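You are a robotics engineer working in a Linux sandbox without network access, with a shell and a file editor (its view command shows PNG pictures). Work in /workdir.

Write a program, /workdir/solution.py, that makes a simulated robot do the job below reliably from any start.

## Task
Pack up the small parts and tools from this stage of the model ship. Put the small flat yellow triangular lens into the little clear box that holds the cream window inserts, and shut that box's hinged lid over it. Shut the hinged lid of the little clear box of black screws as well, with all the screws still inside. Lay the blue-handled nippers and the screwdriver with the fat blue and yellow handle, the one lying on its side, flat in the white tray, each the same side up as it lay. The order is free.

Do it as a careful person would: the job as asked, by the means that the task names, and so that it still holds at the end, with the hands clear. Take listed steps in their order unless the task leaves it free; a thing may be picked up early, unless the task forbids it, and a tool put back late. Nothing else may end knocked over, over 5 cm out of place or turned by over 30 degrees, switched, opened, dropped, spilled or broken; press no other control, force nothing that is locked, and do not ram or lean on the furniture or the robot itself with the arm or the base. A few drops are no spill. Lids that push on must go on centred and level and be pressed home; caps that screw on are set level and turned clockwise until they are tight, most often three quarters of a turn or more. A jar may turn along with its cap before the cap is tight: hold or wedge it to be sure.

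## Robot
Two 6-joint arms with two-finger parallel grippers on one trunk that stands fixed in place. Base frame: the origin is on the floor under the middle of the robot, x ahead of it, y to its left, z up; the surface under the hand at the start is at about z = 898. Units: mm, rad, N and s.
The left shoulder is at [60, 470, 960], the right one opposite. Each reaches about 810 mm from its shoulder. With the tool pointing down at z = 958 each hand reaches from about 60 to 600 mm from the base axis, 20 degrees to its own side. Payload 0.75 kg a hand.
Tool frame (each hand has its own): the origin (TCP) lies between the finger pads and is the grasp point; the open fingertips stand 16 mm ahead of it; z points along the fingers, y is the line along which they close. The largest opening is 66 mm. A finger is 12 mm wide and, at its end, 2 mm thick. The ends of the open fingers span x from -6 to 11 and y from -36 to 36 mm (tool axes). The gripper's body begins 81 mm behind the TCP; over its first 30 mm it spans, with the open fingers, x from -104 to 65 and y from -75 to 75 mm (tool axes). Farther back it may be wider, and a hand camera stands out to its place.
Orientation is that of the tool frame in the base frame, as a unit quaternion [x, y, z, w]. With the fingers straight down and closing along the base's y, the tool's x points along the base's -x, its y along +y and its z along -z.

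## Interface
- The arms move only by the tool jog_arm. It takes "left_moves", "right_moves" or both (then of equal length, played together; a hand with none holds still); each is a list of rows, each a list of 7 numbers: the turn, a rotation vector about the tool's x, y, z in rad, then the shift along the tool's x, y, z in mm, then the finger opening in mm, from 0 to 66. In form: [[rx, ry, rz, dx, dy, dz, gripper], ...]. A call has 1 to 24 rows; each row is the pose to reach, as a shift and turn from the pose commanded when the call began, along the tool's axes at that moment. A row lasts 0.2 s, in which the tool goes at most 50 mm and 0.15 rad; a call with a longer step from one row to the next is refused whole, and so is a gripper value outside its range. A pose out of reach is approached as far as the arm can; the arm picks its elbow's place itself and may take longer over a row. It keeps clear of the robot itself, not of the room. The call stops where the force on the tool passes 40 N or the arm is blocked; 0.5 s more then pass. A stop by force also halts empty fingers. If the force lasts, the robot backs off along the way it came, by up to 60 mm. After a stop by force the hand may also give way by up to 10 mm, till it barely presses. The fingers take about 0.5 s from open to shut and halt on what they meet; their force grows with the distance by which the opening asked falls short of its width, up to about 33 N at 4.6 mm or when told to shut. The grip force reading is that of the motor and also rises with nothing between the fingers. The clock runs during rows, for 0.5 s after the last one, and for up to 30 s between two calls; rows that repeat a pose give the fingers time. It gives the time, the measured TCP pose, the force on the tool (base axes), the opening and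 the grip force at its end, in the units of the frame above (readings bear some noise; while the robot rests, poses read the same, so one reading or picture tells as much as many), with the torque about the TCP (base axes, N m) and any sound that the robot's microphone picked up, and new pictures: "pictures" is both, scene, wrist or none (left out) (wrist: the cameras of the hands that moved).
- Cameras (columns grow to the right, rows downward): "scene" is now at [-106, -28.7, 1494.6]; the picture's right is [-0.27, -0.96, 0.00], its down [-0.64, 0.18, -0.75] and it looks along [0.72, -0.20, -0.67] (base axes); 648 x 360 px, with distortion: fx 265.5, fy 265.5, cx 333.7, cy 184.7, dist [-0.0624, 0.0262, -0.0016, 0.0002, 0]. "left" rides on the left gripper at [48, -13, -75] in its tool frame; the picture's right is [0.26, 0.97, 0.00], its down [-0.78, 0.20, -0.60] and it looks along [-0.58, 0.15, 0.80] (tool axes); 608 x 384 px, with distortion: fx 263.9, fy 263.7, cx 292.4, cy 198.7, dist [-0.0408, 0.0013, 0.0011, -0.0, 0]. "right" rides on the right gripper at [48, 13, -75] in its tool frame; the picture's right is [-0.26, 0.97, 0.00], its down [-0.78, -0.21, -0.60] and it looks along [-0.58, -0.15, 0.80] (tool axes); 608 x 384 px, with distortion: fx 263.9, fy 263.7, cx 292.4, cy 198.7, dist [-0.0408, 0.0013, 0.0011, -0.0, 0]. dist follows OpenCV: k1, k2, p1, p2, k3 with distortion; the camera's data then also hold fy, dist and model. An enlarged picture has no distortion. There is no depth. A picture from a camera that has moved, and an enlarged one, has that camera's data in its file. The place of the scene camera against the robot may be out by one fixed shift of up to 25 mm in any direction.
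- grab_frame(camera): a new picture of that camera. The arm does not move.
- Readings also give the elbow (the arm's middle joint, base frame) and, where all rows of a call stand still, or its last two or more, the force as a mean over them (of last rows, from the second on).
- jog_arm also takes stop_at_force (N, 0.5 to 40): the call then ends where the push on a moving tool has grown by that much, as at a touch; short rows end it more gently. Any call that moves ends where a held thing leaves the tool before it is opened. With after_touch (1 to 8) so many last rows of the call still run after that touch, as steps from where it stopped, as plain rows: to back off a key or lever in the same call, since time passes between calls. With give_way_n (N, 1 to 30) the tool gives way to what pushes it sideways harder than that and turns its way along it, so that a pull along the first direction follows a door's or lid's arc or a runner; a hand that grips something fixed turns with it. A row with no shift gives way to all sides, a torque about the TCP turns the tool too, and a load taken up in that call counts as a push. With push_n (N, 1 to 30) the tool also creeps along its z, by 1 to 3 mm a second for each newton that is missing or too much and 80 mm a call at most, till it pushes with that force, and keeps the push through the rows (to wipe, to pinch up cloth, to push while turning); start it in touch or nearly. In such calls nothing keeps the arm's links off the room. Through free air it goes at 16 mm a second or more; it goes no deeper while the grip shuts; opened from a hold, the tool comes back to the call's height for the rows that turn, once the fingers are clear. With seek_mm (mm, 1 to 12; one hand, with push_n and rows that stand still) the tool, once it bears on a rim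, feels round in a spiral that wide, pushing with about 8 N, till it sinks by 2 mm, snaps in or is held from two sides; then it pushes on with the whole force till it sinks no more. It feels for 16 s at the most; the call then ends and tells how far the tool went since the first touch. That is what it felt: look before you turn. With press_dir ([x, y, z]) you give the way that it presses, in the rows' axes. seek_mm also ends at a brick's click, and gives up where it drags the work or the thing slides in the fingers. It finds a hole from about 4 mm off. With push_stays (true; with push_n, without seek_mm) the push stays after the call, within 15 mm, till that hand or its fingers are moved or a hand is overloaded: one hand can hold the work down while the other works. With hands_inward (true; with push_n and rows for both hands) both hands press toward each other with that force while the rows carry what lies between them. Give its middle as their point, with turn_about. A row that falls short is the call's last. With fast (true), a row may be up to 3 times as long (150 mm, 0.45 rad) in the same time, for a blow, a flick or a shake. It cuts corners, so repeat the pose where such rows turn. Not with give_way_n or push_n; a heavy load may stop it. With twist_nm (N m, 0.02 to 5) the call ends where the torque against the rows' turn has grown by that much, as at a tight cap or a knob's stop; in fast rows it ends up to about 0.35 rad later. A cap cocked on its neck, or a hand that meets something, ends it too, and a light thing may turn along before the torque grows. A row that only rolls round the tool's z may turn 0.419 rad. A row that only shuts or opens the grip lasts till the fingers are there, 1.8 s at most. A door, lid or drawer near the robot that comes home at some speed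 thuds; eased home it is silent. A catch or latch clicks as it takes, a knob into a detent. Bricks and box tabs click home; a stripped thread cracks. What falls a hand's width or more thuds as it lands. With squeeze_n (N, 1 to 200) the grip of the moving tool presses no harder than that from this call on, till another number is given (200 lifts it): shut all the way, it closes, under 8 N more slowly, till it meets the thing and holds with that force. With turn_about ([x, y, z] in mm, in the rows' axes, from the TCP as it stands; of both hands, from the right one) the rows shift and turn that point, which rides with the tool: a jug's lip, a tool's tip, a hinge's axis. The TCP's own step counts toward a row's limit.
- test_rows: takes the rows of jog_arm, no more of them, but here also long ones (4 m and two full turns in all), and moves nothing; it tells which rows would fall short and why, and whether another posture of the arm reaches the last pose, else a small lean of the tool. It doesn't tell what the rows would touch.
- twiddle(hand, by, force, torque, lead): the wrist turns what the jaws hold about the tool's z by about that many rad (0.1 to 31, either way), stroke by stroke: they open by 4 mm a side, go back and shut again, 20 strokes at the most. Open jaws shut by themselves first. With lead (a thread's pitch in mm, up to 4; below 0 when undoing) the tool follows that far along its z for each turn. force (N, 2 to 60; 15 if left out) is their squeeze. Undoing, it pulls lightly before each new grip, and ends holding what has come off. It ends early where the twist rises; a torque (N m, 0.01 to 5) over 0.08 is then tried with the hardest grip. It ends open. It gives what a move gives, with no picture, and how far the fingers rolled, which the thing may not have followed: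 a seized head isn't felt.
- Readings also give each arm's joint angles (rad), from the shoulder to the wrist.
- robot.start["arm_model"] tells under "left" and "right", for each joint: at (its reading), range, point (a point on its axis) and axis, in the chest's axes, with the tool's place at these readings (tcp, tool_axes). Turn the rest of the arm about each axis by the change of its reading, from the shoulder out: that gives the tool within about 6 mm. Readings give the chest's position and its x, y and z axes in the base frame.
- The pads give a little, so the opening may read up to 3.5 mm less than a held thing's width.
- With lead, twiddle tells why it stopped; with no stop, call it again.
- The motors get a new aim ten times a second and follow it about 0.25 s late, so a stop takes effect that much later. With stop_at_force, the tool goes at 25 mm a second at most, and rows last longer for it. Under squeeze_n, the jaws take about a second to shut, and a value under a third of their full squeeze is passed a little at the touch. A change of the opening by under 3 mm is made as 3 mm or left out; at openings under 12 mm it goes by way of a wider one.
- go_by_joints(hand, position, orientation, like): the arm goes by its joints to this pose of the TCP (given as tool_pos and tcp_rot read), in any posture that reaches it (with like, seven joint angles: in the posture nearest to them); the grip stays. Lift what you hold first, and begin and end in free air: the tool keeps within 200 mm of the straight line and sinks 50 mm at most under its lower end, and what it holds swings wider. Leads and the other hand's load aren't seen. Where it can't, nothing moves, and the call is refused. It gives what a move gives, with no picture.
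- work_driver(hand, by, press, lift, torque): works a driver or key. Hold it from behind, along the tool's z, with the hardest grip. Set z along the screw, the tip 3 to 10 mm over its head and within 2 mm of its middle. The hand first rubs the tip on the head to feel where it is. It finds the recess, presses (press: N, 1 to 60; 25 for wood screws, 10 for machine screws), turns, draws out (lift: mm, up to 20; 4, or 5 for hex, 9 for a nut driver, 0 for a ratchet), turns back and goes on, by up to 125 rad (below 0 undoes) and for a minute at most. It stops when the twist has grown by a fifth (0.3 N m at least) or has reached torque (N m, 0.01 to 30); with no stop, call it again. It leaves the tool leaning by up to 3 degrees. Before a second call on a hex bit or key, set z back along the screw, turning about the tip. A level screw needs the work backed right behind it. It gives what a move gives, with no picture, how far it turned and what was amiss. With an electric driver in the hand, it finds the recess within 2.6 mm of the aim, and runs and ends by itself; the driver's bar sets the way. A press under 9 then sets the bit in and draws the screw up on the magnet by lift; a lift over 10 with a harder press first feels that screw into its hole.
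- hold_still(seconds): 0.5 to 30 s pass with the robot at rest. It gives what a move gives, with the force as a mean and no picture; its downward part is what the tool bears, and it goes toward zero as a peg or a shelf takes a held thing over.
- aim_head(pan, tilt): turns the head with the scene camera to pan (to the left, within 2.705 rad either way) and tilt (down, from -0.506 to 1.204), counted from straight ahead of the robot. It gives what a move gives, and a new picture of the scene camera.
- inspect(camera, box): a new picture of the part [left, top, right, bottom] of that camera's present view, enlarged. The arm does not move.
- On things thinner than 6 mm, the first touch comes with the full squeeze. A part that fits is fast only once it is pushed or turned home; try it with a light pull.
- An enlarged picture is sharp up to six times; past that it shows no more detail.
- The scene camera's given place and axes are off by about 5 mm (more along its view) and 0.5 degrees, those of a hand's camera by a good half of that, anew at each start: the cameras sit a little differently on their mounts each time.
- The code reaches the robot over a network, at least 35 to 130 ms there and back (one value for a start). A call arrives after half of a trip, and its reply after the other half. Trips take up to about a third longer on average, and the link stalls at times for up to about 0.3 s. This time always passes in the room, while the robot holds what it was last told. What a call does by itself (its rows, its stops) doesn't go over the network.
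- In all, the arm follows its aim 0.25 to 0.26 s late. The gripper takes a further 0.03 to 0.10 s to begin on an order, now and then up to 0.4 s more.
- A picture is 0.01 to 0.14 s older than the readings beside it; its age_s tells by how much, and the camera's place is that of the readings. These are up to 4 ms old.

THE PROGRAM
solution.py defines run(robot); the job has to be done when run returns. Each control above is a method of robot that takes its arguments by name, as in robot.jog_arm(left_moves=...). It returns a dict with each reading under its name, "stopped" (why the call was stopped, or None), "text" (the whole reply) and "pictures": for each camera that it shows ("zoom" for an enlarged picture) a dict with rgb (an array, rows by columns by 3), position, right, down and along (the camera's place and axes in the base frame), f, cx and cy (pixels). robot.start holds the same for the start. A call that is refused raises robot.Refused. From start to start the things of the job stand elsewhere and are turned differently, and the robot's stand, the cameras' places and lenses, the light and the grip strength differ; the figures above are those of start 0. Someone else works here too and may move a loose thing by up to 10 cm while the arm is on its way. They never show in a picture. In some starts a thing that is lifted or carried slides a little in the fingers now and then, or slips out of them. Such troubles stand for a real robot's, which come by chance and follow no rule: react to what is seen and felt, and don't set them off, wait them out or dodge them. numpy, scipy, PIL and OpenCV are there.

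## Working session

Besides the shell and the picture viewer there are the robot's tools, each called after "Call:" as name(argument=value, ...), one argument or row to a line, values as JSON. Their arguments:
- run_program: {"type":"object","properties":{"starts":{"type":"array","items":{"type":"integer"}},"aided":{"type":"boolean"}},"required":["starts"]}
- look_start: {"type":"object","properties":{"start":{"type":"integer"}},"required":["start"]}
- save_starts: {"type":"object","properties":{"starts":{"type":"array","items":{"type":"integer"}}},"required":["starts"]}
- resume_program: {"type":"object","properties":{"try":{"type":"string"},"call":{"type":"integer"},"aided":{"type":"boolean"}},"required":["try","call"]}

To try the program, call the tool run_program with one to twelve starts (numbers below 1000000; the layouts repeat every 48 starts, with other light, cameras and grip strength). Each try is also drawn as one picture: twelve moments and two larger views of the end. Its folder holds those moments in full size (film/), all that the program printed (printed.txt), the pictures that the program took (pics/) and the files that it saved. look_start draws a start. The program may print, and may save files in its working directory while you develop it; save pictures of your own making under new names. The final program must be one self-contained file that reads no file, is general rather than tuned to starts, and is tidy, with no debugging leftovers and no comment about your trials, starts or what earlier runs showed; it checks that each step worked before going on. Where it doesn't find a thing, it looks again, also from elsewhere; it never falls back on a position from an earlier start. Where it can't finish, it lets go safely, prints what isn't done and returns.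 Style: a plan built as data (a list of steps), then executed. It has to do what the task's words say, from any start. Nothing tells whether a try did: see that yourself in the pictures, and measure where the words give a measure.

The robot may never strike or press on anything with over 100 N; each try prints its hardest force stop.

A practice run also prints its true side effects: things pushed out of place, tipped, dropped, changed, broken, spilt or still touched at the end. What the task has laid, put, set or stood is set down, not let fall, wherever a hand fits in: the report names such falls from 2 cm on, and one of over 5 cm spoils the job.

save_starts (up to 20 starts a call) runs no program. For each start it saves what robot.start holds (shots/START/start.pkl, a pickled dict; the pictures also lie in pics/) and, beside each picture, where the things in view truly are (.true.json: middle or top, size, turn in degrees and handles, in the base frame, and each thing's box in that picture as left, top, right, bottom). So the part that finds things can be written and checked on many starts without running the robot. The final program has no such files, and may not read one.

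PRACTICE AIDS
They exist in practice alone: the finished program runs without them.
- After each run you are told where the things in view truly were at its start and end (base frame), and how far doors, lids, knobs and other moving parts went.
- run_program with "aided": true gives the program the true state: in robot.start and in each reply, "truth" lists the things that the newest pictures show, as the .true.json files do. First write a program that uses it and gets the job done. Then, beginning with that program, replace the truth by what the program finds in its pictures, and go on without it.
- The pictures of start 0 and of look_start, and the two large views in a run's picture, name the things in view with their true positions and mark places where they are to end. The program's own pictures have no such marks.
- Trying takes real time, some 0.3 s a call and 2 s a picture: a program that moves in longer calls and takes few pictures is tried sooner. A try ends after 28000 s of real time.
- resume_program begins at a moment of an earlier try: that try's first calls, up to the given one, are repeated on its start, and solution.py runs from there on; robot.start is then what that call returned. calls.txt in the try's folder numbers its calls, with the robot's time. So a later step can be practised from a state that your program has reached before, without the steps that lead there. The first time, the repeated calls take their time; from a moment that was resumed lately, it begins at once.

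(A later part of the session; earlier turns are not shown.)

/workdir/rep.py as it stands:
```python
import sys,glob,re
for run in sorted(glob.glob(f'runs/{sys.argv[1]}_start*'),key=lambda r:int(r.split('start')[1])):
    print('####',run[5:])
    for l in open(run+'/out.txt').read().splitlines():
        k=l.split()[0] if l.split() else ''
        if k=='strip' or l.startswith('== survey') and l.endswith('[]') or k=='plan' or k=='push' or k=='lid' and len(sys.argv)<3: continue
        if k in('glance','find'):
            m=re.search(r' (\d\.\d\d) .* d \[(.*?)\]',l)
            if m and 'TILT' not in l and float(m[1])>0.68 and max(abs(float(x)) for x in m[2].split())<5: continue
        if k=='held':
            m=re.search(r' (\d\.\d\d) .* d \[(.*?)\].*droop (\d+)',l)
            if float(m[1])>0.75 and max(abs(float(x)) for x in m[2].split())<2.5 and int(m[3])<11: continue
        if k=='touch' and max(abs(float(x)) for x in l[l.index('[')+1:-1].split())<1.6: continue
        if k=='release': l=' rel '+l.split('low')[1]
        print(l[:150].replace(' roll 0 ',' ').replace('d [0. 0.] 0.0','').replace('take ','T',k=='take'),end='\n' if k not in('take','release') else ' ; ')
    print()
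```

Call:
run_program(
  starts=[65,80,70,73,68,52,55,51,58,59,77,78],
)

```text
start 65: the program ran to its end; ended at 416 s after 234 calls; force stops 0; side effects: none; picture: runs/020_start65/film.png
truly, at the start (base frame, mm): yellow lens middle [453.0, 48.0, 898.0], turned 141.0 degrees; window box middle [343.0, 117.0, 905.0], turned 18.0 degrees; window box lid middle [331.0, 154.0, 939.0], turned to 105.0 degrees (shut 0.0, open 150.0); screw box lid middle [427.0, -110.0, 938.0], turned to 105.0 degrees (shut 0.0, open 178.0); sprue nippers middle [497.0, -94.0, 901.0], turned -98.0 degrees; parts tray top [430.0, -260.0, 900.0], turned 0.0 degrees; cross-head screwdriver middle [321.0, -170.0, 910.0], turned -17.0 degrees; window insert middle [329.0, 111.0, 903.0], turned 122.0 degrees; window insert middle [335.0, 99.0, 903.0], turned -174.0 degrees; window insert middle [325.0, 126.0, 903.0], turned 151.0 degrees; window insert middle [344.0, 116.0, 903.0], turned 107.0 degrees; window insert middle [349.0, 104.0, 903.0], turned -167.0 degrees; window insert middle [340.0, 132.0, 903.0], turned 157.0 degrees; window insert middle [361.0, 109.0, 903.0], turned 142.0 degrees; window insert middle [358.0, 120.0, 903.0], turned 146.0 degrees; window insert middle [352.0, 135.0, 903.0], turned -168.0 degrees
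truly, at the end (base frame, mm): yellow lens middle [343.0, 120.0, 905.0], turned 104.0 degrees; window box middle [344.0, 114.0, 905.0], turned 18.0 degrees; window box lid middle [344.0, 114.0, 916.0], turned to -0.0 degrees (shut 0.0, open 150.0); screw box lid middle [389.0, -110.0, 917.0], turned to -0.0 degrees (shut 0.0, open 178.0); sprue nippers middle [428.0, -287.0, 905.0], turned 180.0 degrees; parts tray top [427.0, -269.0, 900.0], turned 0.0 degrees; cross-head screwdriver middle [424.0, -272.0, 915.0], turned 80.0 degrees; bridge deck middle [348.0, 613.0, 907.0], turned -90.0 degrees; parts tray middle [427.0, -269.0, 907.0], turned 0.0 degrees; nipper handle middle [419.0, -242.0, 905.0], turned to -0.0 degrees (shut 0.0, open 16.0); white charging plug middle [526.0, 469.0, 900.0], turned 180.0 degrees; window insert middle [326.0, 124.0, 903.0], turned 150.0 degrees; window insert middle [341.0, 129.0, 903.0], turned 156.0 degrees; window insert middle [354.0, 132.0, 903.0], turned -168.0 degrees; pipette middle [543.0, 408.0, 905.0], turned 8.0 degrees; window insert middle [330.0, 108.0, 903.0], turned 121.0 degrees
truly, parts that move: window box lid turns from 0 (shut) to 150 (open) degrees: 105 at the start, -0 to 105 on the way, -0 at the end; screw box lid turns from 0 (shut) to 178 (open) degrees: 105 at the start, -0 to 105 on the way, -0 at the end; nipper handle turns from 0 (shut) to 16 (open) degrees: -0 at the start, -0 to -0 on the way, -0 at the end; tweezers leg turns from 0 (shut) to 5 (open) degrees: -0 at the start, -0 to -0 on the way, -0 at the end; remote number 7 key slides from 0 (shut) to 1 (open) mm: -0 at the start, -0 to -0 on the way, -0 at the end; remote number 8 key slides from 0 (shut) to 1 (open) mm: -0 at the start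, -0 to -0 on the way, -0 at the end; remote number 5 key slides from 0 (shut) to 1 (open) mm: -0 at the start, -0 to -0 on the way, -0 at the end; work light key slides from 0 (shut) to 1 (open) mm: -0 at the start, -0 to -0 on the way, -0 at the end

start 80: the program ran to its end; ended at 431 s after 257 calls; force stops 0; side effects: none; picture: runs/020_start80/film.png
truly, at the start (base frame, mm): yellow lens middle [371.0, -19.0, 898.0], turned 55.0 degrees; window box middle [478.0, 154.0, 905.0], turned 38.0 degrees; window box lid middle [454.0, 184.0, 939.0], turned to 105.0 degrees (shut 0.0, open 150.0); screw box lid middle [477.0, -60.0, 938.0], turned to 105.0 degrees (shut 0.0, open 178.0); sprue nippers middle [560.0, -80.0, 902.0], turned -90.0 degrees; parts tray top [480.0, -210.0, 900.0], turned 0.0 degrees; cross-head screwdriver middle [371.0, -120.0, 910.0], turned -17.0 degrees; screw box middle [440.0, -60.0, 905.0], turned -90.0 degrees; window insert middle [488.0, 143.0, 903.0], turned -147.0 degrees; window insert middle [497.0, 153.0, 903.0], turned 162.0 degrees; parts tray middle [480.0, -210.0, 907.0], turned 0.0 degrees; nipper handle middle [514.0, -89.0, 901.0], turned to -0.0 degrees (shut 0.0, open 16.0); strip of black tape middle [599.0, -211.0, 900.0], turned -90.0 degrees; tweezers middle [646.0, 80.0, 905.0], turned -21.0 degrees; tweezers leg middle [641.0, 88.0, 905.0], turned to -0.0 degrees (shut 0.0, open 5.0); phone middle [645.0, 243.0, 906.0], turned -96.0 degrees
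truly, at the end (base frame, mm): yellow lens middle [474.0, 157.0, 904.0], turned 52.0 degrees; window box middle [480.0, 152.0, 905.0], turned 38.0 degrees; window box lid middle [480.0, 153.0, 916.0], turned to -0.0 degrees (shut 0.0, open 150.0); screw box lid middle [434.0, -60.0, 917.0], turned to -0.0 degrees (shut 0.0, open 178.0); sprue nippers middle [476.0, -235.0, 905.0], turned -179.0 degrees; parts tray top [476.0, -218.0, 900.0], turned 0.0 degrees; cross-head screwdriver middle [472.0, -218.0, 914.0], turned -6.0 degrees; bridge deck middle [398.0, 663.0, 907.0], turned -90.0 degrees; parts tray middle [476.0, -218.0, 907.0], turned 0.0 degrees; metal ship frame middle [385.0, -730.0, 903.0], turned -90.0 degrees; nipper handle middle [467.0, -189.0, 905.0], turned to -0.0 degrees (shut 0.0, open 16.0); window insert middle [459.0, 156.0, 903.0], turned 170.0 degrees; window insert middle [472.0, 166.0, 903.0], turned 176.0 degrees; window insert middle [482.0, 173.0, 903.0], turned -148.0 degrees; model holder stand middle [610.0, -492.0, 930.0], turned -90.0 degrees; pipette middle [593.0, 458.0, 905.0], turned 8.0 degrees
truly, parts that move: window box lid turns from 0 (shut) to 150 (open) degrees: 105 at the start, -0 to 105 on the way, -0 at the end; screw box lid turns from 0 (shut) to 178 (open) degrees: 105 at the start, -0 to 105 on the way, -0 at the end; nipper handle turns from 0 (shut) to 16 (open) degrees: -0 at the start, -0 to -0 on the way, -0 at the end; tweezers leg turns from 0 (shut) to 5 (open) degrees: -0 at the start, -0 to -0 on the way, -0 at the end
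put the lens in the box of inserts: the yellow lens isn't where it was

start 70: the program ran to its end; ended at 409 s after 222 calls; force stops 0; side effects: none; picture: runs/020_start70/film.png
truly, at the start (base frame, mm): yellow lens middle [494.0, 10.0, 898.0], turned -98.0 degrees; window box middle [372.0, 153.0, 905.0], turned -68.0 degrees; window box lid middle [408.0, 167.0, 939.0], turned to 105.0 degrees (shut 0.0, open 150.0); screw box lid middle [477.0, -60.0, 938.0], turned to 105.0 degrees (shut 0.0, open 178.0); sprue nippers middle [560.0, -80.0, 902.0], turned -90.0 degrees; parts tray top [480.0, -210.0, 900.0], turned 0.0 degrees; cross-head screwdriver middle [371.0, -120.0, 910.0], turned -17.0 degrees; window insert middle [359.0, 146.0, 903.0], turned 107.0 degrees; window insert middle [365.0, 135.0, 903.0], turned 56.0 degrees; window insert middle [354.0, 160.0, 903.0], turned 100.0 degrees; window insert middle [376.0, 138.0, 903.0], turned 60.0 degrees; window insert middle [371.0, 152.0, 903.0], turned 21.0 degrees; window insert middle [365.0, 167.0, 903.0], turned 35.0 degrees; window insert middle [390.0, 145.0, 903.0], turned 106.0 degrees; window insert middle [387.0, 157.0, 903.0], turned 71.0 degrees; window insert middle [380.0, 171.0, 903.0], turned 64.0 degrees
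truly, at the end (base frame, mm): yellow lens middle [365.0, 153.0, 905.0], turned -52.0 degrees; window box middle [369.0, 151.0, 905.0], turned -68.0 degrees; window box lid middle [369.0, 151.0, 916.0], turned to -0.0 degrees (shut 0.0, open 150.0); screw box lid middle [436.0, -61.0, 917.0], turned to -0.0 degrees (shut 0.0, open 178.0); sprue nippers middle [477.0, -232.0, 905.0], turned -179.0 degrees; parts tray top [478.0, -215.0, 900.0], turned 0.0 degrees; cross-head screwdriver middle [474.0, -215.0, 914.0], turned -5.0 degrees; bridge deck middle [398.0, 663.0, 907.0], turned -90.0 degrees; window insert middle [362.0, 165.0, 903.0], turned 36.0 degrees; window insert middle [351.0, 158.0, 903.0], turned 100.0 degrees; window insert middle [378.0, 170.0, 903.0], turned 64.0 degrees; window insert middle [356.0, 145.0, 903.0], turned 107.0 degrees; window insert middle [368.0, 150.0, 903.0], turned 21.0 degrees; window insert middle [384.0, 155.0, 903.0], turned 71.0 degrees; window insert middle [363.0, 133.0, 903.0], turned 56.0 degrees; window insert middle [374.0, 137.0, 903.0], turned 60.0 degrees
truly, parts that move: window box lid turns from 0 (shut) to 150 (open) degrees: 105 at the start, -0 to 105 on the way, -0 at the end; screw box lid turns from 0 (shut) to 178 (open) degrees: 105 at the start, -0 to 105 on the way, -0 at the end; nipper handle turns from 0 (shut) to 16 (open) degrees: -0 at the start, -0 to -0 on the way, -0 at the end

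start 73: the program ran to its end; ended at 412 s after 229 calls; force stops 0; side effects: none; picture: runs/020_start73/film.png
truly, at the start (base frame, mm): window box middle [460.0, 45.0, 905.0], turned 19.0 degrees; window box lid middle [448.0, 81.0, 939.0], turned to 105.0 degrees (shut 0.0, open 150.0); screw box lid middle [527.0, -110.0, 938.0], turned to 105.0 degrees (shut 0.0, open 178.0); sprue nippers middle [610.0, -130.0, 902.0], turned -90.0 degrees; parts tray top [530.0, -260.0, 900.0], turned 0.0 degrees; cross-head screwdriver middle [421.0, -170.0, 910.0], turned -17.0 degrees; water bottle cap middle [450.0, 810.0, 1051.0], turned -90.0 degrees; water bottle middle [450.0, 810.0, 976.0], turned -90.0 degrees; bridge deck middle [448.0, 613.0, 907.0], turned -90.0 degrees; screw box middle [490.0, -110.0, 905.0], turned -90.0 degrees; rinsing glass middle [590.0, 810.0, 938.0], turned -90.0 degrees; nipper handle middle [564.0, -140.0, 901.0], turned to -0.0 degrees (shut 0.0, open 16.0); parts tray middle [530.0, -260.0, 907.0], turned 0.0 degrees; small camera middle [707.0, 544.0, 922.0], turned -148.0 degrees; paint drawer middle [507.0, 770.0, 698.0], slid to 0.0 (shut 0.0, open 330.0)
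truly, at the end (base frame, mm): yellow lens middle [466.0, 36.0, 905.0], turned -144.0 degrees; window box middle [461.0, 41.0, 905.0], turned 18.0 degrees; window box lid middle [461.0, 41.0, 916.0], turned to -0.0 degrees (shut 0.0, open 150.0); screw box lid middle [486.0, -109.0, 917.0], turned to -0.0 degrees (shut 0.0, open 178.0); sprue nippers middle [527.0, -283.0, 905.0], turned 180.0 degrees; parts tray top [527.0, -265.0, 900.0], turned 0.0 degrees; cross-head screwdriver middle [524.0, -266.0, 914.0], turned -7.0 degrees; bridge deck middle [448.0, 613.0, 907.0], turned -90.0 degrees; parts tray middle [527.0, -265.0, 907.0], turned 0.0 degrees; nipper handle middle [518.0, -237.0, 905.0], turned to -0.0 degrees (shut 0.0, open 16.0)
truly, parts that move: window box lid turns from 0 (shut) to 150 (open) degrees: 105 at the start, -0 to 105 on the way, -0 at the end; screw box lid turns from 0 (shut) to 178 (open) degrees: 105 at the start, -0 to 105 on the way, -0 at the end; nipper handle turns from 0 (shut) to 16 (open) degrees: -0 at the start, -0 to -0 on the way, -0 at the end; paint drawer slides from 0 (shut) to 330 (open) mm: 0 at the start, 0 to 0 on the way, 0 at the end; tweezers leg turns from 0 (shut) to 5 (open) degrees: -0 at the start, -0 to -0 on the way, -0 at the end; work light key slides from 0 (shut) to 1 (open) mm: -0 at the start, -0 to -0 on the way, -0 at the end

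start 68: the program ran to its end; ended at 462 s after 258 calls; force stops 0; side effects: none; picture: runs/020_start68/film.png
truly, at the start (base frame, mm): yellow lens middle [515.0, 177.0, 898.0], turned 48.0 degrees; window box middle [377.0, 145.0, 905.0], turned -79.0 degrees; window box lid middle [415.0, 152.0, 939.0], turned to 105.0 degrees (shut 0.0, open 150.0); screw box lid middle [477.0, 40.0, 938.0], turned to 105.0 degrees (shut 0.0, open 178.0); sprue nippers middle [537.0, 48.0, 901.0], turned -75.0 degrees; parts tray top [480.0, -110.0, 900.0], turned 0.0 degrees; cross-head screwdriver middle [371.0, -20.0, 910.0], turned -17.0 degrees; window insert middle [361.0, 155.0, 903.0], turned 89.0 degrees; window insert middle [373.0, 160.0, 903.0], turned 24.0 degrees; window insert middle [363.0, 141.0, 903.0], turned 95.0 degrees; window insert middle [376.0, 144.0, 903.0], turned 10.0 degrees; window insert middle [367.0, 128.0, 903.0], turned 44.0 degrees; window insert middle [389.0, 162.0, 903.0], turned 53.0 degrees; window insert middle [378.0, 130.0, 903.0], turned 48.0 degrees; window insert middle [392.0, 146.0, 903.0], turned 60.0 degrees; window insert middle [393.0, 133.0, 903.0], turned 95.0 degrees
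truly, at the end (base frame, mm): yellow lens middle [372.0, 152.0, 903.0], turned 150.0 degrees; window box middle [375.0, 143.0, 905.0], turned -79.0 degrees; window box lid middle [375.0, 143.0, 916.0], turned to -0.0 degrees (shut 0.0, open 150.0); screw box lid middle [435.0, 40.0, 917.0], turned to -0.0 degrees (shut 0.0, open 178.0); sprue nippers middle [479.0, -129.0, 905.0], turned 180.0 degrees; parts tray top [480.0, -110.0, 900.0], turned 0.0 degrees; cross-head screwdriver middle [475.0, -112.0, 914.0], turned -6.0 degrees; metal ship frame middle [385.0, -630.0, 903.0], turned -90.0 degrees; window insert middle [358.0, 155.0, 903.0], turned 91.0 degrees; window insert middle [371.0, 159.0, 903.0], turned 21.0 degrees; window insert middle [387.0, 160.0, 903.0], turned 53.0 degrees; window insert middle [362.0, 139.0, 903.0], turned 95.0 degrees; window insert middle [374.0, 141.0, 903.0], turned 10.0 degrees; window insert middle [391.0, 144.0, 903.0], turned 60.0 degrees; window insert middle [365.0, 127.0, 903.0], turned 44.0 degrees; window insert middle [377.0, 128.0, 903.0], turned 48.0 degrees
truly, parts that move: window box lid turns from 0 (shut) to 150 (open) degrees: 105 at the start, -0 to 105 on the way, -0 at the end; screw box lid turns from 0 (shut) to 178 (open) degrees: 105 at the start, -0 to 105 on the way, -0 at the end; nipper handle turns from 0 (shut) to 16 (open) degrees: -0 at the start, -0 to -0 on the way, -0 at the end; tweezers leg turns from 0 (shut) to 5 (open) degrees: -0 at the start, -0 to -0 on the way, -0 at the end
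put the lens in the box of inserts: the yellow lens slipped out of the fingers
put the lens in the box of inserts: the left hand was held up: stopped in row 1 (left hand): the held thing left the tool; the commanded pose is now the measured one

start 52: the program ran to its end; ended at 457 s after 288 calls; force stops 0; side effects: none; picture: runs/020_start52/film.png
truly, at the start (base frame, mm): yellow lens middle [356.0, 53.0, 898.0], turned -56.0 degrees; window box middle [381.0, 213.0, 905.0], turned -75.0 degrees; window box lid middle [418.0, 223.0, 939.0], turned to 105.0 degrees (shut 0.0, open 150.0); screw box lid middle [427.0, -10.0, 938.0], turned to 105.0 degrees (shut 0.0, open 178.0); sprue nippers middle [479.0, 98.0, 901.0], turned 70.0 degrees; parts tray top [430.0, -160.0, 900.0], turned 0.0 degrees; cross-head screwdriver middle [321.0, -70.0, 910.0], turned -17.0 degrees; screw box middle [390.0, -10.0, 905.0], turned -90.0 degrees; window insert middle [364.0, 222.0, 903.0], turned 93.0 degrees; window insert middle [367.0, 208.0, 903.0], turned 100.0 degrees; window insert middle [376.0, 227.0, 903.0], turned 28.0 degrees; window insert middle [372.0, 196.0, 903.0], turned 49.0 degrees; window insert middle [380.0, 212.0, 903.0], turned 14.0 degrees; parts tray middle [430.0, -160.0, 907.0], turned 0.0 degrees; window insert middle [383.0, 198.0, 903.0], turned 53.0 degrees; window insert middle [391.0, 230.0, 903.0], turned 57.0 degrees
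truly, at the end (base frame, mm): yellow lens middle [378.0, 210.0, 905.0], turned 15.0 degrees; window box middle [379.0, 211.0, 905.0], turned -75.0 degrees; window box lid middle [379.0, 211.0, 916.0], turned to -0.0 degrees (shut 0.0, open 150.0); screw box lid middle [385.0, -11.0, 917.0], turned to -0.0 degrees (shut 0.0, open 178.0); sprue nippers middle [432.0, -139.0, 905.0], turned 0.0 degrees; parts tray top [431.0, -160.0, 900.0], turned 0.0 degrees; cross-head screwdriver middle [436.0, -162.0, 914.0], turned -173.0 degrees; port frame screw middle [254.0, -636.0, 913.0], turned to 0.0 degrees (shut 0.0, open 3240.0); window insert middle [362.0, 220.0, 903.0], turned 93.0 degrees; window insert middle [374.0, 225.0, 903.0], turned 28.0 degrees; window insert middle [390.0, 228.0, 903.0], turned 57.0 degrees; window insert middle [366.0, 206.0, 903.0], turned 100.0 degrees; metal ship frame middle [335.0, -680.0, 903.0], turned -90.0 degrees; window insert middle [394.0, 213.0, 903.0], turned 64.0 degrees; window insert middle [370.0, 193.0, 903.0], turned 49.0 degrees; window insert middle [382.0, 196.0, 903.0], turned 52.0 degrees
truly, parts that move: window box lid turns from 0 (shut) to 150 (open) degrees: 105 at the start, -0 to 105 on the way, -0 at the end; screw box lid turns from 0 (shut) to 178 (open) degrees: 105 at the start, -0 to 105 on the way, -0 at the end; nipper handle turns from 0 (shut) to 16 (open) degrees: -0 at the start, -0 to -0 on the way, -0 at the end; tweezers leg turns from 0 (shut) to 5 (open) degrees: -0 at the start, -0 to -0 on the way, -0 at the end; port frame screw turns from 0 (shut) to 3240 (open) degrees: 0 at the start, 0 to 0 on the way, 0 at the end

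start 55: the program ran to its end; ended at 435 s after 258 calls; force stops 0; side effects: none; picture: runs/020_start55/film.png
truly, at the start (base frame, mm): yellow lens middle [469.0, -57.0, 898.0], turned 101.0 degrees; window box middle [452.0, 150.0, 905.0], turned -42.0 degrees; window box lid middle [478.0, 179.0, 939.0], turned to 105.0 degrees (shut 0.0, open 150.0); screw box lid middle [477.0, -110.0, 938.0], turned to 105.0 degrees (shut 0.0, open 178.0); sprue nippers middle [560.0, -130.0, 902.0], turned -90.0 degrees; parts tray top [480.0, -260.0, 900.0], turned 0.0 degrees; cross-head screwdriver middle [371.0, -170.0, 910.0], turned -17.0 degrees; screw box middle [440.0, -110.0, 905.0], turned -90.0 degrees; window insert middle [433.0, 148.0, 903.0], turned 126.0 degrees; window insert middle [443.0, 138.0, 903.0], turned 132.0 degrees; window insert middle [440.0, 159.0, 903.0], turned 61.0 degrees; window insert middle [454.0, 131.0, 903.0], turned 81.0 degrees; window insert middle [451.0, 149.0, 903.0], turned 47.0 degrees; parts tray middle [480.0, -260.0, 907.0], turned 0.0 degrees; window insert middle [462.0, 139.0, 903.0], turned 85.0 degrees; window insert middle [451.0, 170.0, 903.0], turned 90.0 degrees
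truly, at the end (base frame, mm): yellow lens middle [447.0, 150.0, 905.0], turned 93.0 degrees; window box middle [450.0, 147.0, 905.0], turned -43.0 degrees; window box lid middle [450.0, 147.0, 916.0], turned to -0.0 degrees (shut 0.0, open 150.0); screw box lid middle [437.0, -111.0, 917.0], turned to -0.0 degrees (shut 0.0, open 178.0); sprue nippers middle [476.0, -284.0, 905.0], turned -179.0 degrees; parts tray top [477.0, -266.0, 900.0], turned 1.0 degrees; cross-head screwdriver middle [472.0, -267.0, 915.0], turned -9.0 degrees; bridge deck middle [398.0, 613.0, 907.0], turned -90.0 degrees; parts tray middle [477.0, -266.0, 907.0], turned 1.0 degrees; nipper handle middle [466.0, -239.0, 905.0], turned to -0.0 degrees (shut 0.0, open 16.0); window insert middle [450.0, 167.0, 903.0], turned 90.0 degrees; window insert middle [439.0, 156.0, 903.0], turned 61.0 degrees; window insert middle [431.0, 145.0, 903.0], turned 125.0 degrees; white charging plug middle [576.0, 469.0, 900.0], turned 180.0 degrees; window insert middle [462.0, 157.0, 903.0], turned 96.0 degrees; window insert middle [450.0, 146.0, 903.0], turned 46.0 degrees
truly, parts that move: window box lid turns from 0 (shut) to 150 (open) degrees: 105 at the start, -0 to 105 on the way, -0 at the end; screw box lid turns from 0 (shut) to 178 (open) degrees: 105 at the start, -0 to 105 on the way, -0 at the end; nipper handle turns from 0 (shut) to 16 (open) degrees: -0 at the start, -0 to -0 on the way, -0 at the end; tweezers leg turns from 0 (shut) to 5 (open) degrees: -0 at the start, -0 to -0 on the way, -0 at the end; remote number 9 key slides from 0 (shut) to 1 (open) mm: -0 at the start, -0 to -0 on the way, -0 at the end; remote number 6 key slides from 0 (shut) to 1 (open) mm: -0 at the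 start, -0 to -0 on the way, -0 at the end

start 51: the program ran to its end; ended at 438 s after 232 calls; force stops 0; side effects: none; picture: runs/020_start51/film.png
truly, at the start (base frame, mm): yellow lens middle [475.0, -8.0, 898.0], turned 131.0 degrees; window box middle [372.0, 25.0, 905.0], turned -137.0 degrees; window box lid middle [398.0, -3.0, 939.0], turned to 105.0 degrees (shut 0.0, open 150.0); screw box lid middle [477.0, -60.0, 938.0], turned to 105.0 degrees (shut 0.0, open 178.0); sprue nippers middle [560.0, -80.0, 902.0], turned -90.0 degrees; parts tray top [480.0, -210.0, 900.0], turned 0.0 degrees; cross-head screwdriver middle [371.0, -120.0, 910.0], turned -17.0 degrees; window insert middle [353.0, 24.0, 903.0], turned -13.0 degrees; window insert middle [361.0, 35.0, 903.0], turned 38.0 degrees; window insert middle [360.0, 16.0, 903.0], turned -9.0 degrees; window insert middle [372.0, 44.0, 903.0], turned 31.0 degrees; window insert middle [371.0, 26.0, 903.0], turned -48.0 degrees; window insert middle [382.0, 36.0, 903.0], turned -33.0 degrees; window insert middle [371.0, 5.0, 903.0], turned 37.0 degrees; window insert middle [381.0, 13.0, 903.0], turned 2.0 degrees; window insert middle [392.0, 24.0, 903.0], turned -4.0 degrees
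truly, at the end (base frame, mm): yellow lens middle [363.0, 35.0, 904.0], turned 49.0 degrees; window box middle [369.0, 28.0, 905.0], turned -136.0 degrees; window box lid middle [369.0, 28.0, 916.0], turned to -0.0 degrees (shut 0.0, open 150.0); screw box lid middle [436.0, -60.0, 917.0], turned to -0.0 degrees (shut 0.0, open 178.0); sprue nippers middle [476.0, -235.0, 905.0], turned -179.0 degrees; parts tray top [477.0, -217.0, 900.0], turned 1.0 degrees; cross-head screwdriver middle [472.0, -217.0, 915.0], turned -5.0 degrees; bridge deck middle [398.0, 663.0, 907.0], turned -90.0 degrees; parts tray middle [477.0, -217.0, 907.0], turned 1.0 degrees; nipper handle middle [465.0, -190.0, 905.0], turned to -0.0 degrees (shut 0.0, open 16.0); metal ship frame middle [385.0, -730.0, 903.0], turned -90.0 degrees; pipette middle [593.0, 458.0, 905.0], turned 8.0 degrees; white charging plug middle [577.0, 519.0, 900.0], turned 180.0 degrees; model holder stand middle [610.0, -492.0, 930.0], turned -90.0 degrees; cable clip middle [607.0, 355.0, 906.0], turned -62.0 degrees; mixing cup middle [631.0, 440.0, 920.0], turned -50.0 degrees
truly, parts that move: window box lid turns from 0 (shut) to 150 (open) degrees: 105 at the start, -0 to 105 on the way, -0 at the end; screw box lid turns from 0 (shut) to 178 (open) degrees: 105 at the start, -0 to 105 on the way, -0 at the end; nipper handle turns from 0 (shut) to 16 (open) degrees: -0 at the start, -0 to -0 on the way, -0 at the end; tweezers leg turns from 0 (shut) to 5 (open) degrees: -0 at the start, -0 to -0 on the way, -0 at the end; work light key slides from 0 (shut) to 1 (open) mm: -0 at the start, -0 to -0 on the way, -0 at the end

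start 58: the program ran to its end; ended at 415 s after 232 calls; force stops 0; side effects: none; picture: runs/020_start58/film.png
truly, at the start (base frame, mm): window box middle [478.0, 84.0, 905.0], turned 23.0 degrees; window box lid middle [463.0, 119.0, 939.0], turned to 105.0 degrees (shut 0.0, open 150.0); screw box lid middle [477.0, -60.0, 938.0], turned to 105.0 degrees (shut 0.0, open 178.0); sprue nippers middle [560.0, -80.0, 902.0], turned -90.0 degrees; parts tray top [480.0, -210.0, 900.0], turned 0.0 degrees; cross-head screwdriver middle [371.0, -120.0, 910.0], turned -17.0 degrees; window insert middle [459.0, 92.0, 903.0], turned 155.0 degrees; window insert middle [464.0, 77.0, 903.0], turned 126.0 degrees; screw box middle [440.0, -60.0, 905.0], turned -90.0 degrees; window insert middle [474.0, 98.0, 903.0], turned 161.0 degrees; window insert middle [471.0, 66.0, 903.0], turned -170.0 degrees; window insert middle [479.0, 83.0, 903.0], turned 111.0 degrees; window insert middle [486.0, 102.0, 903.0], turned -163.0 degrees; window insert middle [485.0, 71.0, 903.0], turned -163.0 degrees; window insert middle [493.0, 88.0, 903.0], turned 150.0 degrees; window insert middle [496.0, 78.0, 903.0], turned 146.0 degrees
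truly, at the end (base frame, mm): yellow lens middle [473.0, 83.0, 905.0], turned 168.0 degrees; window box middle [479.0, 83.0, 905.0], turned 22.0 degrees; window box lid middle [478.0, 83.0, 916.0], turned to -0.0 degrees (shut 0.0, open 150.0); screw box lid middle [439.0, -59.0, 917.0], turned to -0.0 degrees (shut 0.0, open 178.0); sprue nippers middle [474.0, -235.0, 905.0], turned -180.0 degrees; parts tray top [476.0, -217.0, 900.0], turned 0.0 degrees; cross-head screwdriver middle [471.0, -219.0, 914.0], turned -6.0 degrees; bridge deck middle [398.0, 663.0, 907.0], turned -90.0 degrees; parts tray middle [476.0, -217.0, 907.0], turned 0.0 degrees; nipper handle middle [465.0, -189.0, 905.0], turned to -0.0 degrees (shut 0.0, open 16.0); metal ship frame middle [385.0, -730.0, 903.0], turned -90.0 degrees; model holder stand middle [610.0, -492.0, 930.0], turned -90.0 degrees; cable clip middle [607.0, 355.0, 906.0], turned -62.0 degrees
truly, parts that move: window box lid turns from 0 (shut) to 150 (open) degrees: 105 at the start, -0 to 105 on the way, -0 at the end; screw box lid turns from 0 (shut) to 178 (open) degrees: 105 at the start, -0 to 105 on the way, -0 at the end; nipper handle turns from 0 (shut) to 16 (open) degrees: -0 at the start, -0 to -0 on the way, -0 at the end; work light key slides from 0 (shut) to 1 (open) mm: -0 at the start, -0 to -0 on the way, -0 at the end; lamp remote key slides from 0 (shut) to 1 (open) mm: -0 at the start, -0 to -0 on the way, -0 at the end; tweezers leg turns from 0 (shut) to 5 (open) degrees: -0 at the start, -0 to -0 on the way, -0 at the end

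start 59: the program ran to its end; ended at 556 s after 320 calls; force stops 0; side effects: none; picture: runs/020_start59/film.png
truly, at the start (base frame, mm): yellow lens middle [303.0, 162.0, 898.0], turned 23.0 degrees; window box middle [442.0, -14.0, 905.0], turned 28.0 degrees; window box lid middle [424.0, 20.0, 939.0], turned to 105.0 degrees (shut 0.0, open 150.0); screw box lid middle [477.0, -110.0, 938.0], turned to 105.0 degrees (shut 0.0, open 178.0); sprue nippers middle [532.0, 27.0, 901.0], turned 82.0 degrees; parts tray top [480.0, -260.0, 900.0], turned 0.0 degrees; cross-head screwdriver middle [371.0, -170.0, 910.0], turned -17.0 degrees; window insert middle [437.0, -33.0, 903.0], turned -164.0 degrees; window insert middle [450.0, -26.0, 903.0], turned -157.0 degrees; screw box middle [440.0, -110.0, 905.0], turned -90.0 degrees; window insert middle [461.0, -19.0, 903.0], turned 152.0 degrees; parts tray middle [480.0, -260.0, 907.0], turned 0.0 degrees; nipper handle middle [578.0, 30.0, 904.0], turned to -0.0 degrees (shut 0.0, open 16.0); tweezers middle [647.0, 30.0, 905.0], turned -21.0 degrees; tweezers leg middle [642.0, 37.0, 905.0], turned to -0.0 degrees (shut 0.0, open 5.0); phone middle [645.0, 193.0, 906.0], turned -96.0 degrees
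truly, at the end (base frame, mm): yellow lens middle [441.0, -20.0, 905.0], turned 7.0 degrees; window box middle [444.0, -18.0, 905.0], turned 28.0 degrees; window box lid middle [443.0, -18.0, 916.0], turned to -0.0 degrees (shut 0.0, open 150.0); screw box lid middle [437.0, -110.0, 917.0], turned to -0.0 degrees (shut 0.0, open 178.0); sprue nippers middle [478.0, -246.0, 905.0], turned 0.0 degrees; parts tray top [476.0, -267.0, 900.0], turned 0.0 degrees; cross-head screwdriver middle [481.0, -269.0, 915.0], turned -175.0 degrees; bridge deck middle [398.0, 613.0, 907.0], turned -90.0 degrees; nipper handle middle [487.0, -292.0, 905.0], turned to -0.0 degrees (shut 0.0, open 16.0); parts tray middle [476.0, -267.0, 907.0], turned 0.0 degrees; small screw middle [430.0, -127.0, 903.0], turned -30.0 degrees; white charging plug middle [577.0, 469.0, 900.0], turned 180.0 degrees; water bottle cap middle [400.0, 810.0, 1051.0], turned -90.0 degrees; small screw middle [438.0, -127.0, 903.0], turned -59.0 degrees; small screw middle [429.0, -119.0, 903.0], turned 149.0 degrees; pipette middle [593.0, 408.0, 905.0], turned 8.0 degrees
truly, parts that move: window box lid turns from 0 (shut) to 150 (open) degrees: 105 at the start, -0 to 105.1 on the way, -0 at the end; screw box lid turns from 0 (shut) to 178 (open) degrees: 105 at the start, -0 to 105 on the way, -0 at the end; nipper handle turns from 0 (shut) to 16 (open) degrees: -0 at the start, -0 to -0 on the way, -0 at the end; tweezers leg turns from 0 (shut) to 5 (open) degrees: -0 at the start, -0 to -0 on the way, -0 at the end; work light key slides from 0 (shut) to 1 (open) mm: -0 at the start, -0 to -0 on the way, -0 at the end; work light dimmer key slides from 0 (shut) to 1 (open) mm: -0 at the start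, -0 to -0 on the way, -0 at the end

start 77: the program ran to its end; ended at 448 s after 288 calls; force stops 0; side effects: none; picture: runs/020_start77/film.png
truly, at the start (base frame, mm): yellow lens middle [244.0, 115.0, 898.0], turned 55.0 degrees; window box middle [487.0, 39.0, 905.0], turned -116.0 degrees; window box lid middle [522.0, 22.0, 939.0], turned to 105.0 degrees (shut 0.0, open 150.0); screw box lid middle [427.0, -110.0, 938.0], turned to 105.0 degrees (shut 0.0, open 178.0); sprue nippers middle [499.0, -91.0, 903.0], turned 107.0 degrees; parts tray top [430.0, -260.0, 900.0], turned 0.0 degrees; cross-head screwdriver middle [321.0, -170.0, 910.0], turned -17.0 degrees; screw box middle [390.0, -110.0, 905.0], turned -90.0 degrees; parts tray middle [430.0, -260.0, 907.0], turned 0.0 degrees; window insert middle [469.0, 32.0, 903.0], turned 8.0 degrees; window insert middle [473.0, 44.0, 903.0], turned 59.0 degrees; window insert middle [480.0, 57.0, 903.0], turned 52.0 degrees; window insert middle [479.0, 26.0, 903.0], turned 11.0 degrees; window insert middle [485.0, 39.0, 903.0], turned -27.0 degrees; window insert middle [493.0, 53.0, 903.0], turned -13.0 degrees; window insert middle [493.0, 20.0, 903.0], turned 58.0 degrees
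truly, at the end (base frame, mm): yellow lens middle [479.0, 44.0, 905.0], turned 155.0 degrees; window box middle [481.0, 39.0, 905.0], turned -118.0 degrees; window box lid middle [481.0, 38.0, 916.0], turned to -0.0 degrees (shut 0.0, open 150.0); screw box lid middle [388.0, -111.0, 917.0], turned to -0.0 degrees (shut 0.0, open 178.0); sprue nippers middle [425.0, -243.0, 905.0], turned 0.0 degrees; parts tray top [426.0, -266.0, 900.0], turned 0.0 degrees; cross-head screwdriver middle [430.0, -266.0, 915.0], turned -174.0 degrees; bridge deck middle [348.0, 613.0, 907.0], turned -90.0 degrees; nipper handle middle [435.0, -289.0, 905.0], turned to -0.0 degrees (shut 0.0, open 16.0); parts tray middle [426.0, -266.0, 907.0], turned 0.0 degrees; small screw middle [372.0, -127.0, 903.0], turned 139.0 degrees; model holder stand middle [560.0, -542.0, 930.0], turned -90.0 degrees; small screw middle [381.0, -127.0, 903.0], turned -30.0 degrees; water bottle cap middle [350.0, 810.0, 1051.0], turned -90.0 degrees; small screw middle [389.0, -127.0, 903.0], turned -60.0 degrees; small screw middle [380.0, -119.0, 903.0], turned 148.0 degrees
truly, parts that move: window box lid turns from 0 (shut) to 150 (open) degrees: 105 at the start, -0 to 105 on the way, -0 at the end; screw box lid turns from 0 (shut) to 178 (open) degrees: 105 at the start, -0 to 105 on the way, -0 at the end; nipper handle turns from 0 (shut) to 16 (open) degrees: -0 at the start, -0 to -0 on the way, -0 at the end; work light key slides from 0 (shut) to 1 (open) mm: -0 at the start, -0 to -0 on the way, -0 at the end; lamp remote key slides from 0 (shut) to 1 (open) mm: -0 at the start, -0 to -0 on the way, -0 at the end; tweezers leg turns from 0 (shut) to 5 (open) degrees: -0 at the start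, -0 to -0 on the way, -0 at the end
put the lens in the box of inserts: the yellow lens isn't where it was

start 78: the program ran to its end; ended at 417 s after 266 calls; force stops 0; side effects: none; picture: runs/020_start78/film.png
truly, at the start (base frame, mm): yellow lens middle [307.0, 42.0, 898.0], turned 27.0 degrees; window box middle [499.0, 115.0, 905.0], turned -59.0 degrees; window box lid middle [532.0, 134.0, 939.0], turned to 105.0 degrees (shut 0.0, open 150.0); screw box lid middle [477.0, -110.0, 938.0], turned to 105.0 degrees (shut 0.0, open 178.0); sprue nippers middle [502.0, -6.0, 901.0], turned 91.0 degrees; parts tray top [480.0, -260.0, 900.0], turned 0.0 degrees; cross-head screwdriver middle [371.0, -170.0, 910.0], turned -17.0 degrees; screw box middle [440.0, -110.0, 905.0], turned -90.0 degrees; window insert middle [498.0, 114.0, 903.0], turned 29.0 degrees; window insert middle [505.0, 101.0, 903.0], turned 68.0 degrees; window insert middle [504.0, 134.0, 903.0], turned 73.0 degrees; parts tray middle [480.0, -260.0, 907.0], turned 0.0 degrees; nipper handle middle [548.0, 4.0, 901.0], turned to -0.0 degrees (shut 0.0, open 16.0); tweezers middle [646.0, 30.0, 905.0], turned -21.0 degrees; tweezers leg middle [641.0, 38.0, 905.0], turned to -0.0 degrees (shut 0.0, open 5.0); strip of black tape middle [599.0, -261.0, 900.0], turned -90.0 degrees
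truly, at the end (base frame, mm): yellow lens middle [489.0, 113.0, 905.0], turned 176.0 degrees; window box middle [495.0, 112.0, 905.0], turned -59.0 degrees; window box lid middle [495.0, 113.0, 916.0], turned to -0.0 degrees (shut 0.0, open 150.0); screw box lid middle [437.0, -111.0, 917.0], turned to -0.0 degrees (shut 0.0, open 178.0); sprue nippers middle [480.0, -235.0, 905.0], turned 1.0 degrees; parts tray top [483.0, -255.0, 900.0], turned 1.0 degrees; cross-head screwdriver middle [483.0, -259.0, 914.0], turned -173.0 degrees; bridge deck middle [398.0, 613.0, 907.0], turned -90.0 degrees; nipper handle middle [490.0, -280.0, 905.0], turned to -0.0 degrees (shut 0.0, open 16.0); parts tray middle [483.0, -255.0, 907.0], turned 1.0 degrees; water bottle cap middle [400.0, 810.0, 1051.0], turned -90.0 degrees; metal ship frame middle [385.0, -780.0, 903.0], turned -90.0 degrees; model holder stand middle [610.0, -542.0, 930.0], turned -90.0 degrees
truly, parts that move: window box lid turns from 0 (shut) to 150 (open) degrees: 105 at the start, -0 to 105 on the way, -0 at the end; screw box lid turns from 0 (shut) to 178 (open) degrees: 105 at the start, -0 to 105 on the way, -0 at the end; nipper handle turns from 0 (shut) to 16 (open) degrees: -0 at the start, -0 to -0 on the way, -0 at the end; tweezers leg turns from 0 (shut) to 5 (open) degrees: -0 at the start, -0 to -0 on the way, -0 at the end; work light key slides from 0 (shut) to 1 (open) mm: -0 at the start, -0 to -0 on the way, -0 at the end
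```

```bash
cd /workdir; python3 rep.py 020 | cut -c1-330 | grep -v "find tray 25"
```

```text
#### 020_start51
T96 yellow lens right lean 30 flip 0 [2. 3. 1.] ;  touch [ 2.5 -0.5  1.3]
 touch [-0.9 -0.4 -2.4]
T202 screwdriver right lean 0 flip 3 [-28.   0.  12.] ;  rel  4.1 ;  ROLLED 9

#### 020_start52
 find low lens 25 0.00 [352.4  53.6   0. ] -55    
 find low lens None 0.96 [449.3  52.4   0. ] 73 d [96.9 -1.1] 127.3   
T109 yellow lens left lean 15 flip 3 [ 4. -0.  1.] ;  rel  7.3 ; T174 nippers left lean -15 flip 0 [38. 20.  4.] ;  rel  -0.5 ; T208 nippers right lean -15 flip 3 [ 38. -20.   4.] ;  rel  3.3 ; T250 screwdriver right lean 5 flip 3 [-28.   0.  12.] ;  held 267 0.91 w 22.8 d [ 2.9  0.2 -0. ] [0.1 4.  0.4] droop 4
 held 270 0.92 w 22.8 d [2.7 0.2 0. ] [0.1 3.7 0.5] droop 4
 rel  4.9 ; 
#### 020_start55
T98 yellow lens right lean 20 flip 0 [-4. -0.  1.] ;  held 114 0.55 w 15.5 d [0. 0. 0.] [0. 0. 0.] droop 0
 rel  -0.5 ; T131 yellow lens left lean 0 flip 3 [-4. -0.  1.] ;  held 147 0.84 w 15.5 d [0.2 0.1 0. ] [  0.  -11.6  -0. ] droop 12
T226 screwdriver right lean 0 flip 3 [-28.   0.  12.] ;  rel  4.0 ; 
#### 020_start58
T99 yellow lens left lean 10 flip 3 [2. 3. 1.] ;  held 123 0.84 w 15.6 d [ 0.4  0.  -0.1] [-0.  11.   0.2] droop 11
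T203 screwdriver right lean 0 flip 3 [-28.   0.  12.] ;  rel  3.6 ; 
#### 020_start59
T98 yellow lens left lean 0 flip 0 [2. 3. 1.] ;  rel  0.2 ;  find low lens 25 0.95 [308.3  30.5   0. ] 131 d [5.9 4.7] 131.5   
T132 yellow lens right lean 15 flip 0 [-3. -2.  1.] ;  touch [-0.5 -1.  -2.2]
 rel  6.3 ;  glance  inserts 10 0.91 [447.3 -22.8   0. ] 28 d [ 4.2 -7.4] -0.5 lid 75  
T206 nippers left lean 40 flip 3 [38. 20.  4.] ;  rel  1.3 ;  find nippers 25 0.97 [319.6  -6.4   0. ] 60 d [-5.6 -0.7] -0.7   
 find nippers 25 0.94 [ 436.  -267.7    3.5] 0 d [-3.2 -6.8] -0.4   
T290 screwdriver right lean 0 flip 3 [-28.   0.  12.] ;  rel  3.8 ;  ROLLED -9

#### 020_start65
T98 yellow lens left lean 15 flip 0 [-2.  3.  1.] ;  touch [ 0.  -0.3  1.6]
 held 126 0.58 w 16.3 d [-1.   0.   0.2] [0.  2.3 0. ] droop 2
 find nippers 25 0.98 [ 479.1 -265.1    3.5] 180 d [-1.9 -5.8] -0.3   
T201 screwdriver right lean 0 flip 3 [-28.   0.  12.] ;  rel  4.7 ;  find ewdriver 25 0.81 [ 432.7 -273.4    3.5] -6 d [ 1.2 -7.1] 0.4   
 ROLLED 15

#### 020_start68
T97 yellow lens left lean -10 flip 3 [-4. -0.  1.] ; !! put the lens in the box of inserts: the yellow lens slipped out of the fingers
 find low lens 25 0.96 [510.9 189.3   0. ] 166 d [-3.6 17.4] -13.7   
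T119 yellow lens left lean 5 flip 0 [2. 3. 1.] ; !! put the lens in the box of inserts: the left hand was held up: stopped in row 1 (left hand): the held thing left the tool; the commanded pose is no
 find low lens 25 0.00 [510.7 189.5   0. ] 166    
 find low lens None 0.84 [371.2 149.3   7. ] -156 d [-139.5  -40.2] 37.6   
T183 nippers right lean 40 flip 3 [ 38. -20.   4.] ;  touch [ 0.8 -1.6 -0.5]
 rel  3.9 ; T228 screwdriver right lean -15 flip 3 [-28.   0.  12.] ;  rel  3.8 ; 
#### 020_start70
 find nippers None 0.68 [546.5 -36.4   0. ] -89    
T96 yellow lens left lean 30 flip 0 [ 3. -2.  1.] ;  rel  7.1 ; T158 nippers right lean 25 flip 3 [ 38. -20.   4.] ;  rel  3.5 ; T193 screwdriver right lean 0 flip 3 [-28.   0.  12.] ;  rel  4.2 ; 
#### 020_start73
T98 yellow lens left lean 25 flip 0 [ 3. -2.  1.] ;  held 127 0.51 w 19.1 d [-1.   0.   0.4] [-0.   2.6  0.2] droop 3
 touch [ 0.1 -0.1 -1.8]
 rel  6.7 ; T166 nippers right lean 30 flip 3 [ 38. -20.   4.] ;  rel  4.3 ; T198 screwdriver right lean 0 flip 3 [-28.   0.  12.] ;  rel  3.1 ; 
#### 020_start77
T98 yellow lens left lean 0 flip 0 [-2.  3.  1.] ;  glance low lens 20 0.00 [250.1 110.1   0. ] 56    
!! put the lens in the box of inserts: the yellow lens isn't where it was
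 find low lens 25 0.00 [250.1 110.1   0. ] 56    
 find low lens None 0.98 [310.6  33.8   0. ] 56 d [ 60.6 -76.3] 0.4   
T124 yellow lens left lean 0 flip 0 [-2.  3.  1.] ;  rel  7.8 ;  find low lens 25 0.60 [487.   46.6   7. ] 54 d [-4.   0.5] -118.6   
 find low lens None 0.61 [486.4  42.9   7. ] 158 d [-0.7 -3.7] 103.3   
T196 nippers right lean 35 flip 0 [ 38. -20.   4.] ;  touch [ 2.7 -0.7  1.9]
 touch [1.5 0.  1.9]
 find low lens 25 0.60 [486.4  42.9   7. ] 158    BLOB
 find low lens None 0.62 [486.4  43.    7. ] 158 d [0.  0.1] 0.5   
 find nippers 25 0.93 [ 387.5 -265.4    3.5] 0 d [-5.9 -6.5] -0.8   
T249 screwdriver right lean 0 flip 3 [-28.   0.  12.] ;  rel  3.5 ;  find low lens 25 0.60 [486.4  43.    7. ] 158    BLOB
 find low lens None 0.61 [486.4  43.    7. ] 159 d [0. 0.] 0.3   

#### 020_start78
T100 yellow lens left lean 0 flip 0 [-2.  3.  1.] ;  rel  7.5 ;  find  inserts None 0.59 [505.  114.1   0. ] -58 d [ 1.2 -1.8] 0.1 lid 0  
T177 nippers right lean 40 flip 0 [ 38. -20.   4.] ;  glance tray 20 0.67 [ 489.2 -257.4    0. ] 0 d [0.  0.2] 0.2   
 glance tray 20 0.56 [ 489.2 -257.7    0. ] 0 d [ 0.  -0.3] -0.1   
 rel  3.8 ;  find  inserts None 0.59 [505.  114.1   0. ] -58 d [ 1.3 -1.7] 0.0 lid 0  
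T224 screwdriver right lean 5 flip 3 [-28.   0.  12.] ;  rel  4.6 ;  find  inserts None 0.59 [505.  114.1   0. ] -58 d [ 1.3 -1.7] 0.1 lid 0  

#### 020_start80
T100 yellow lens left lean 15 flip 3 [-3. -2.  1.] ;  glance low lens 20 0.00 [373.2 -19.1   0. ] 56    
!! put the lens in the box of inserts: the yellow lens isn't where it was
 find low lens 25 0.00 [373.2 -19.1   0. ] 56    
 find low lens None 0.96 [322.9  -7.5   0. ] -178 d [-50.4  11.6] 126.5   
T125 yellow lens left lean 10 flip 3 [-3. -2.  1.] ;  held 147 0.72 w 19.2 d [ 0.5 -0.  -0. ] [0.  1.6 0. ] droop 2
 rel  7.5 ; T186 nippers right lean 25 flip 3 [ 38. -20.   4.] ;  touch [1.8 0.5 0.7]
T225 screwdriver right lean 0 flip 3 [-28.   0.  12.] ;  rel  3.8 ; 
```

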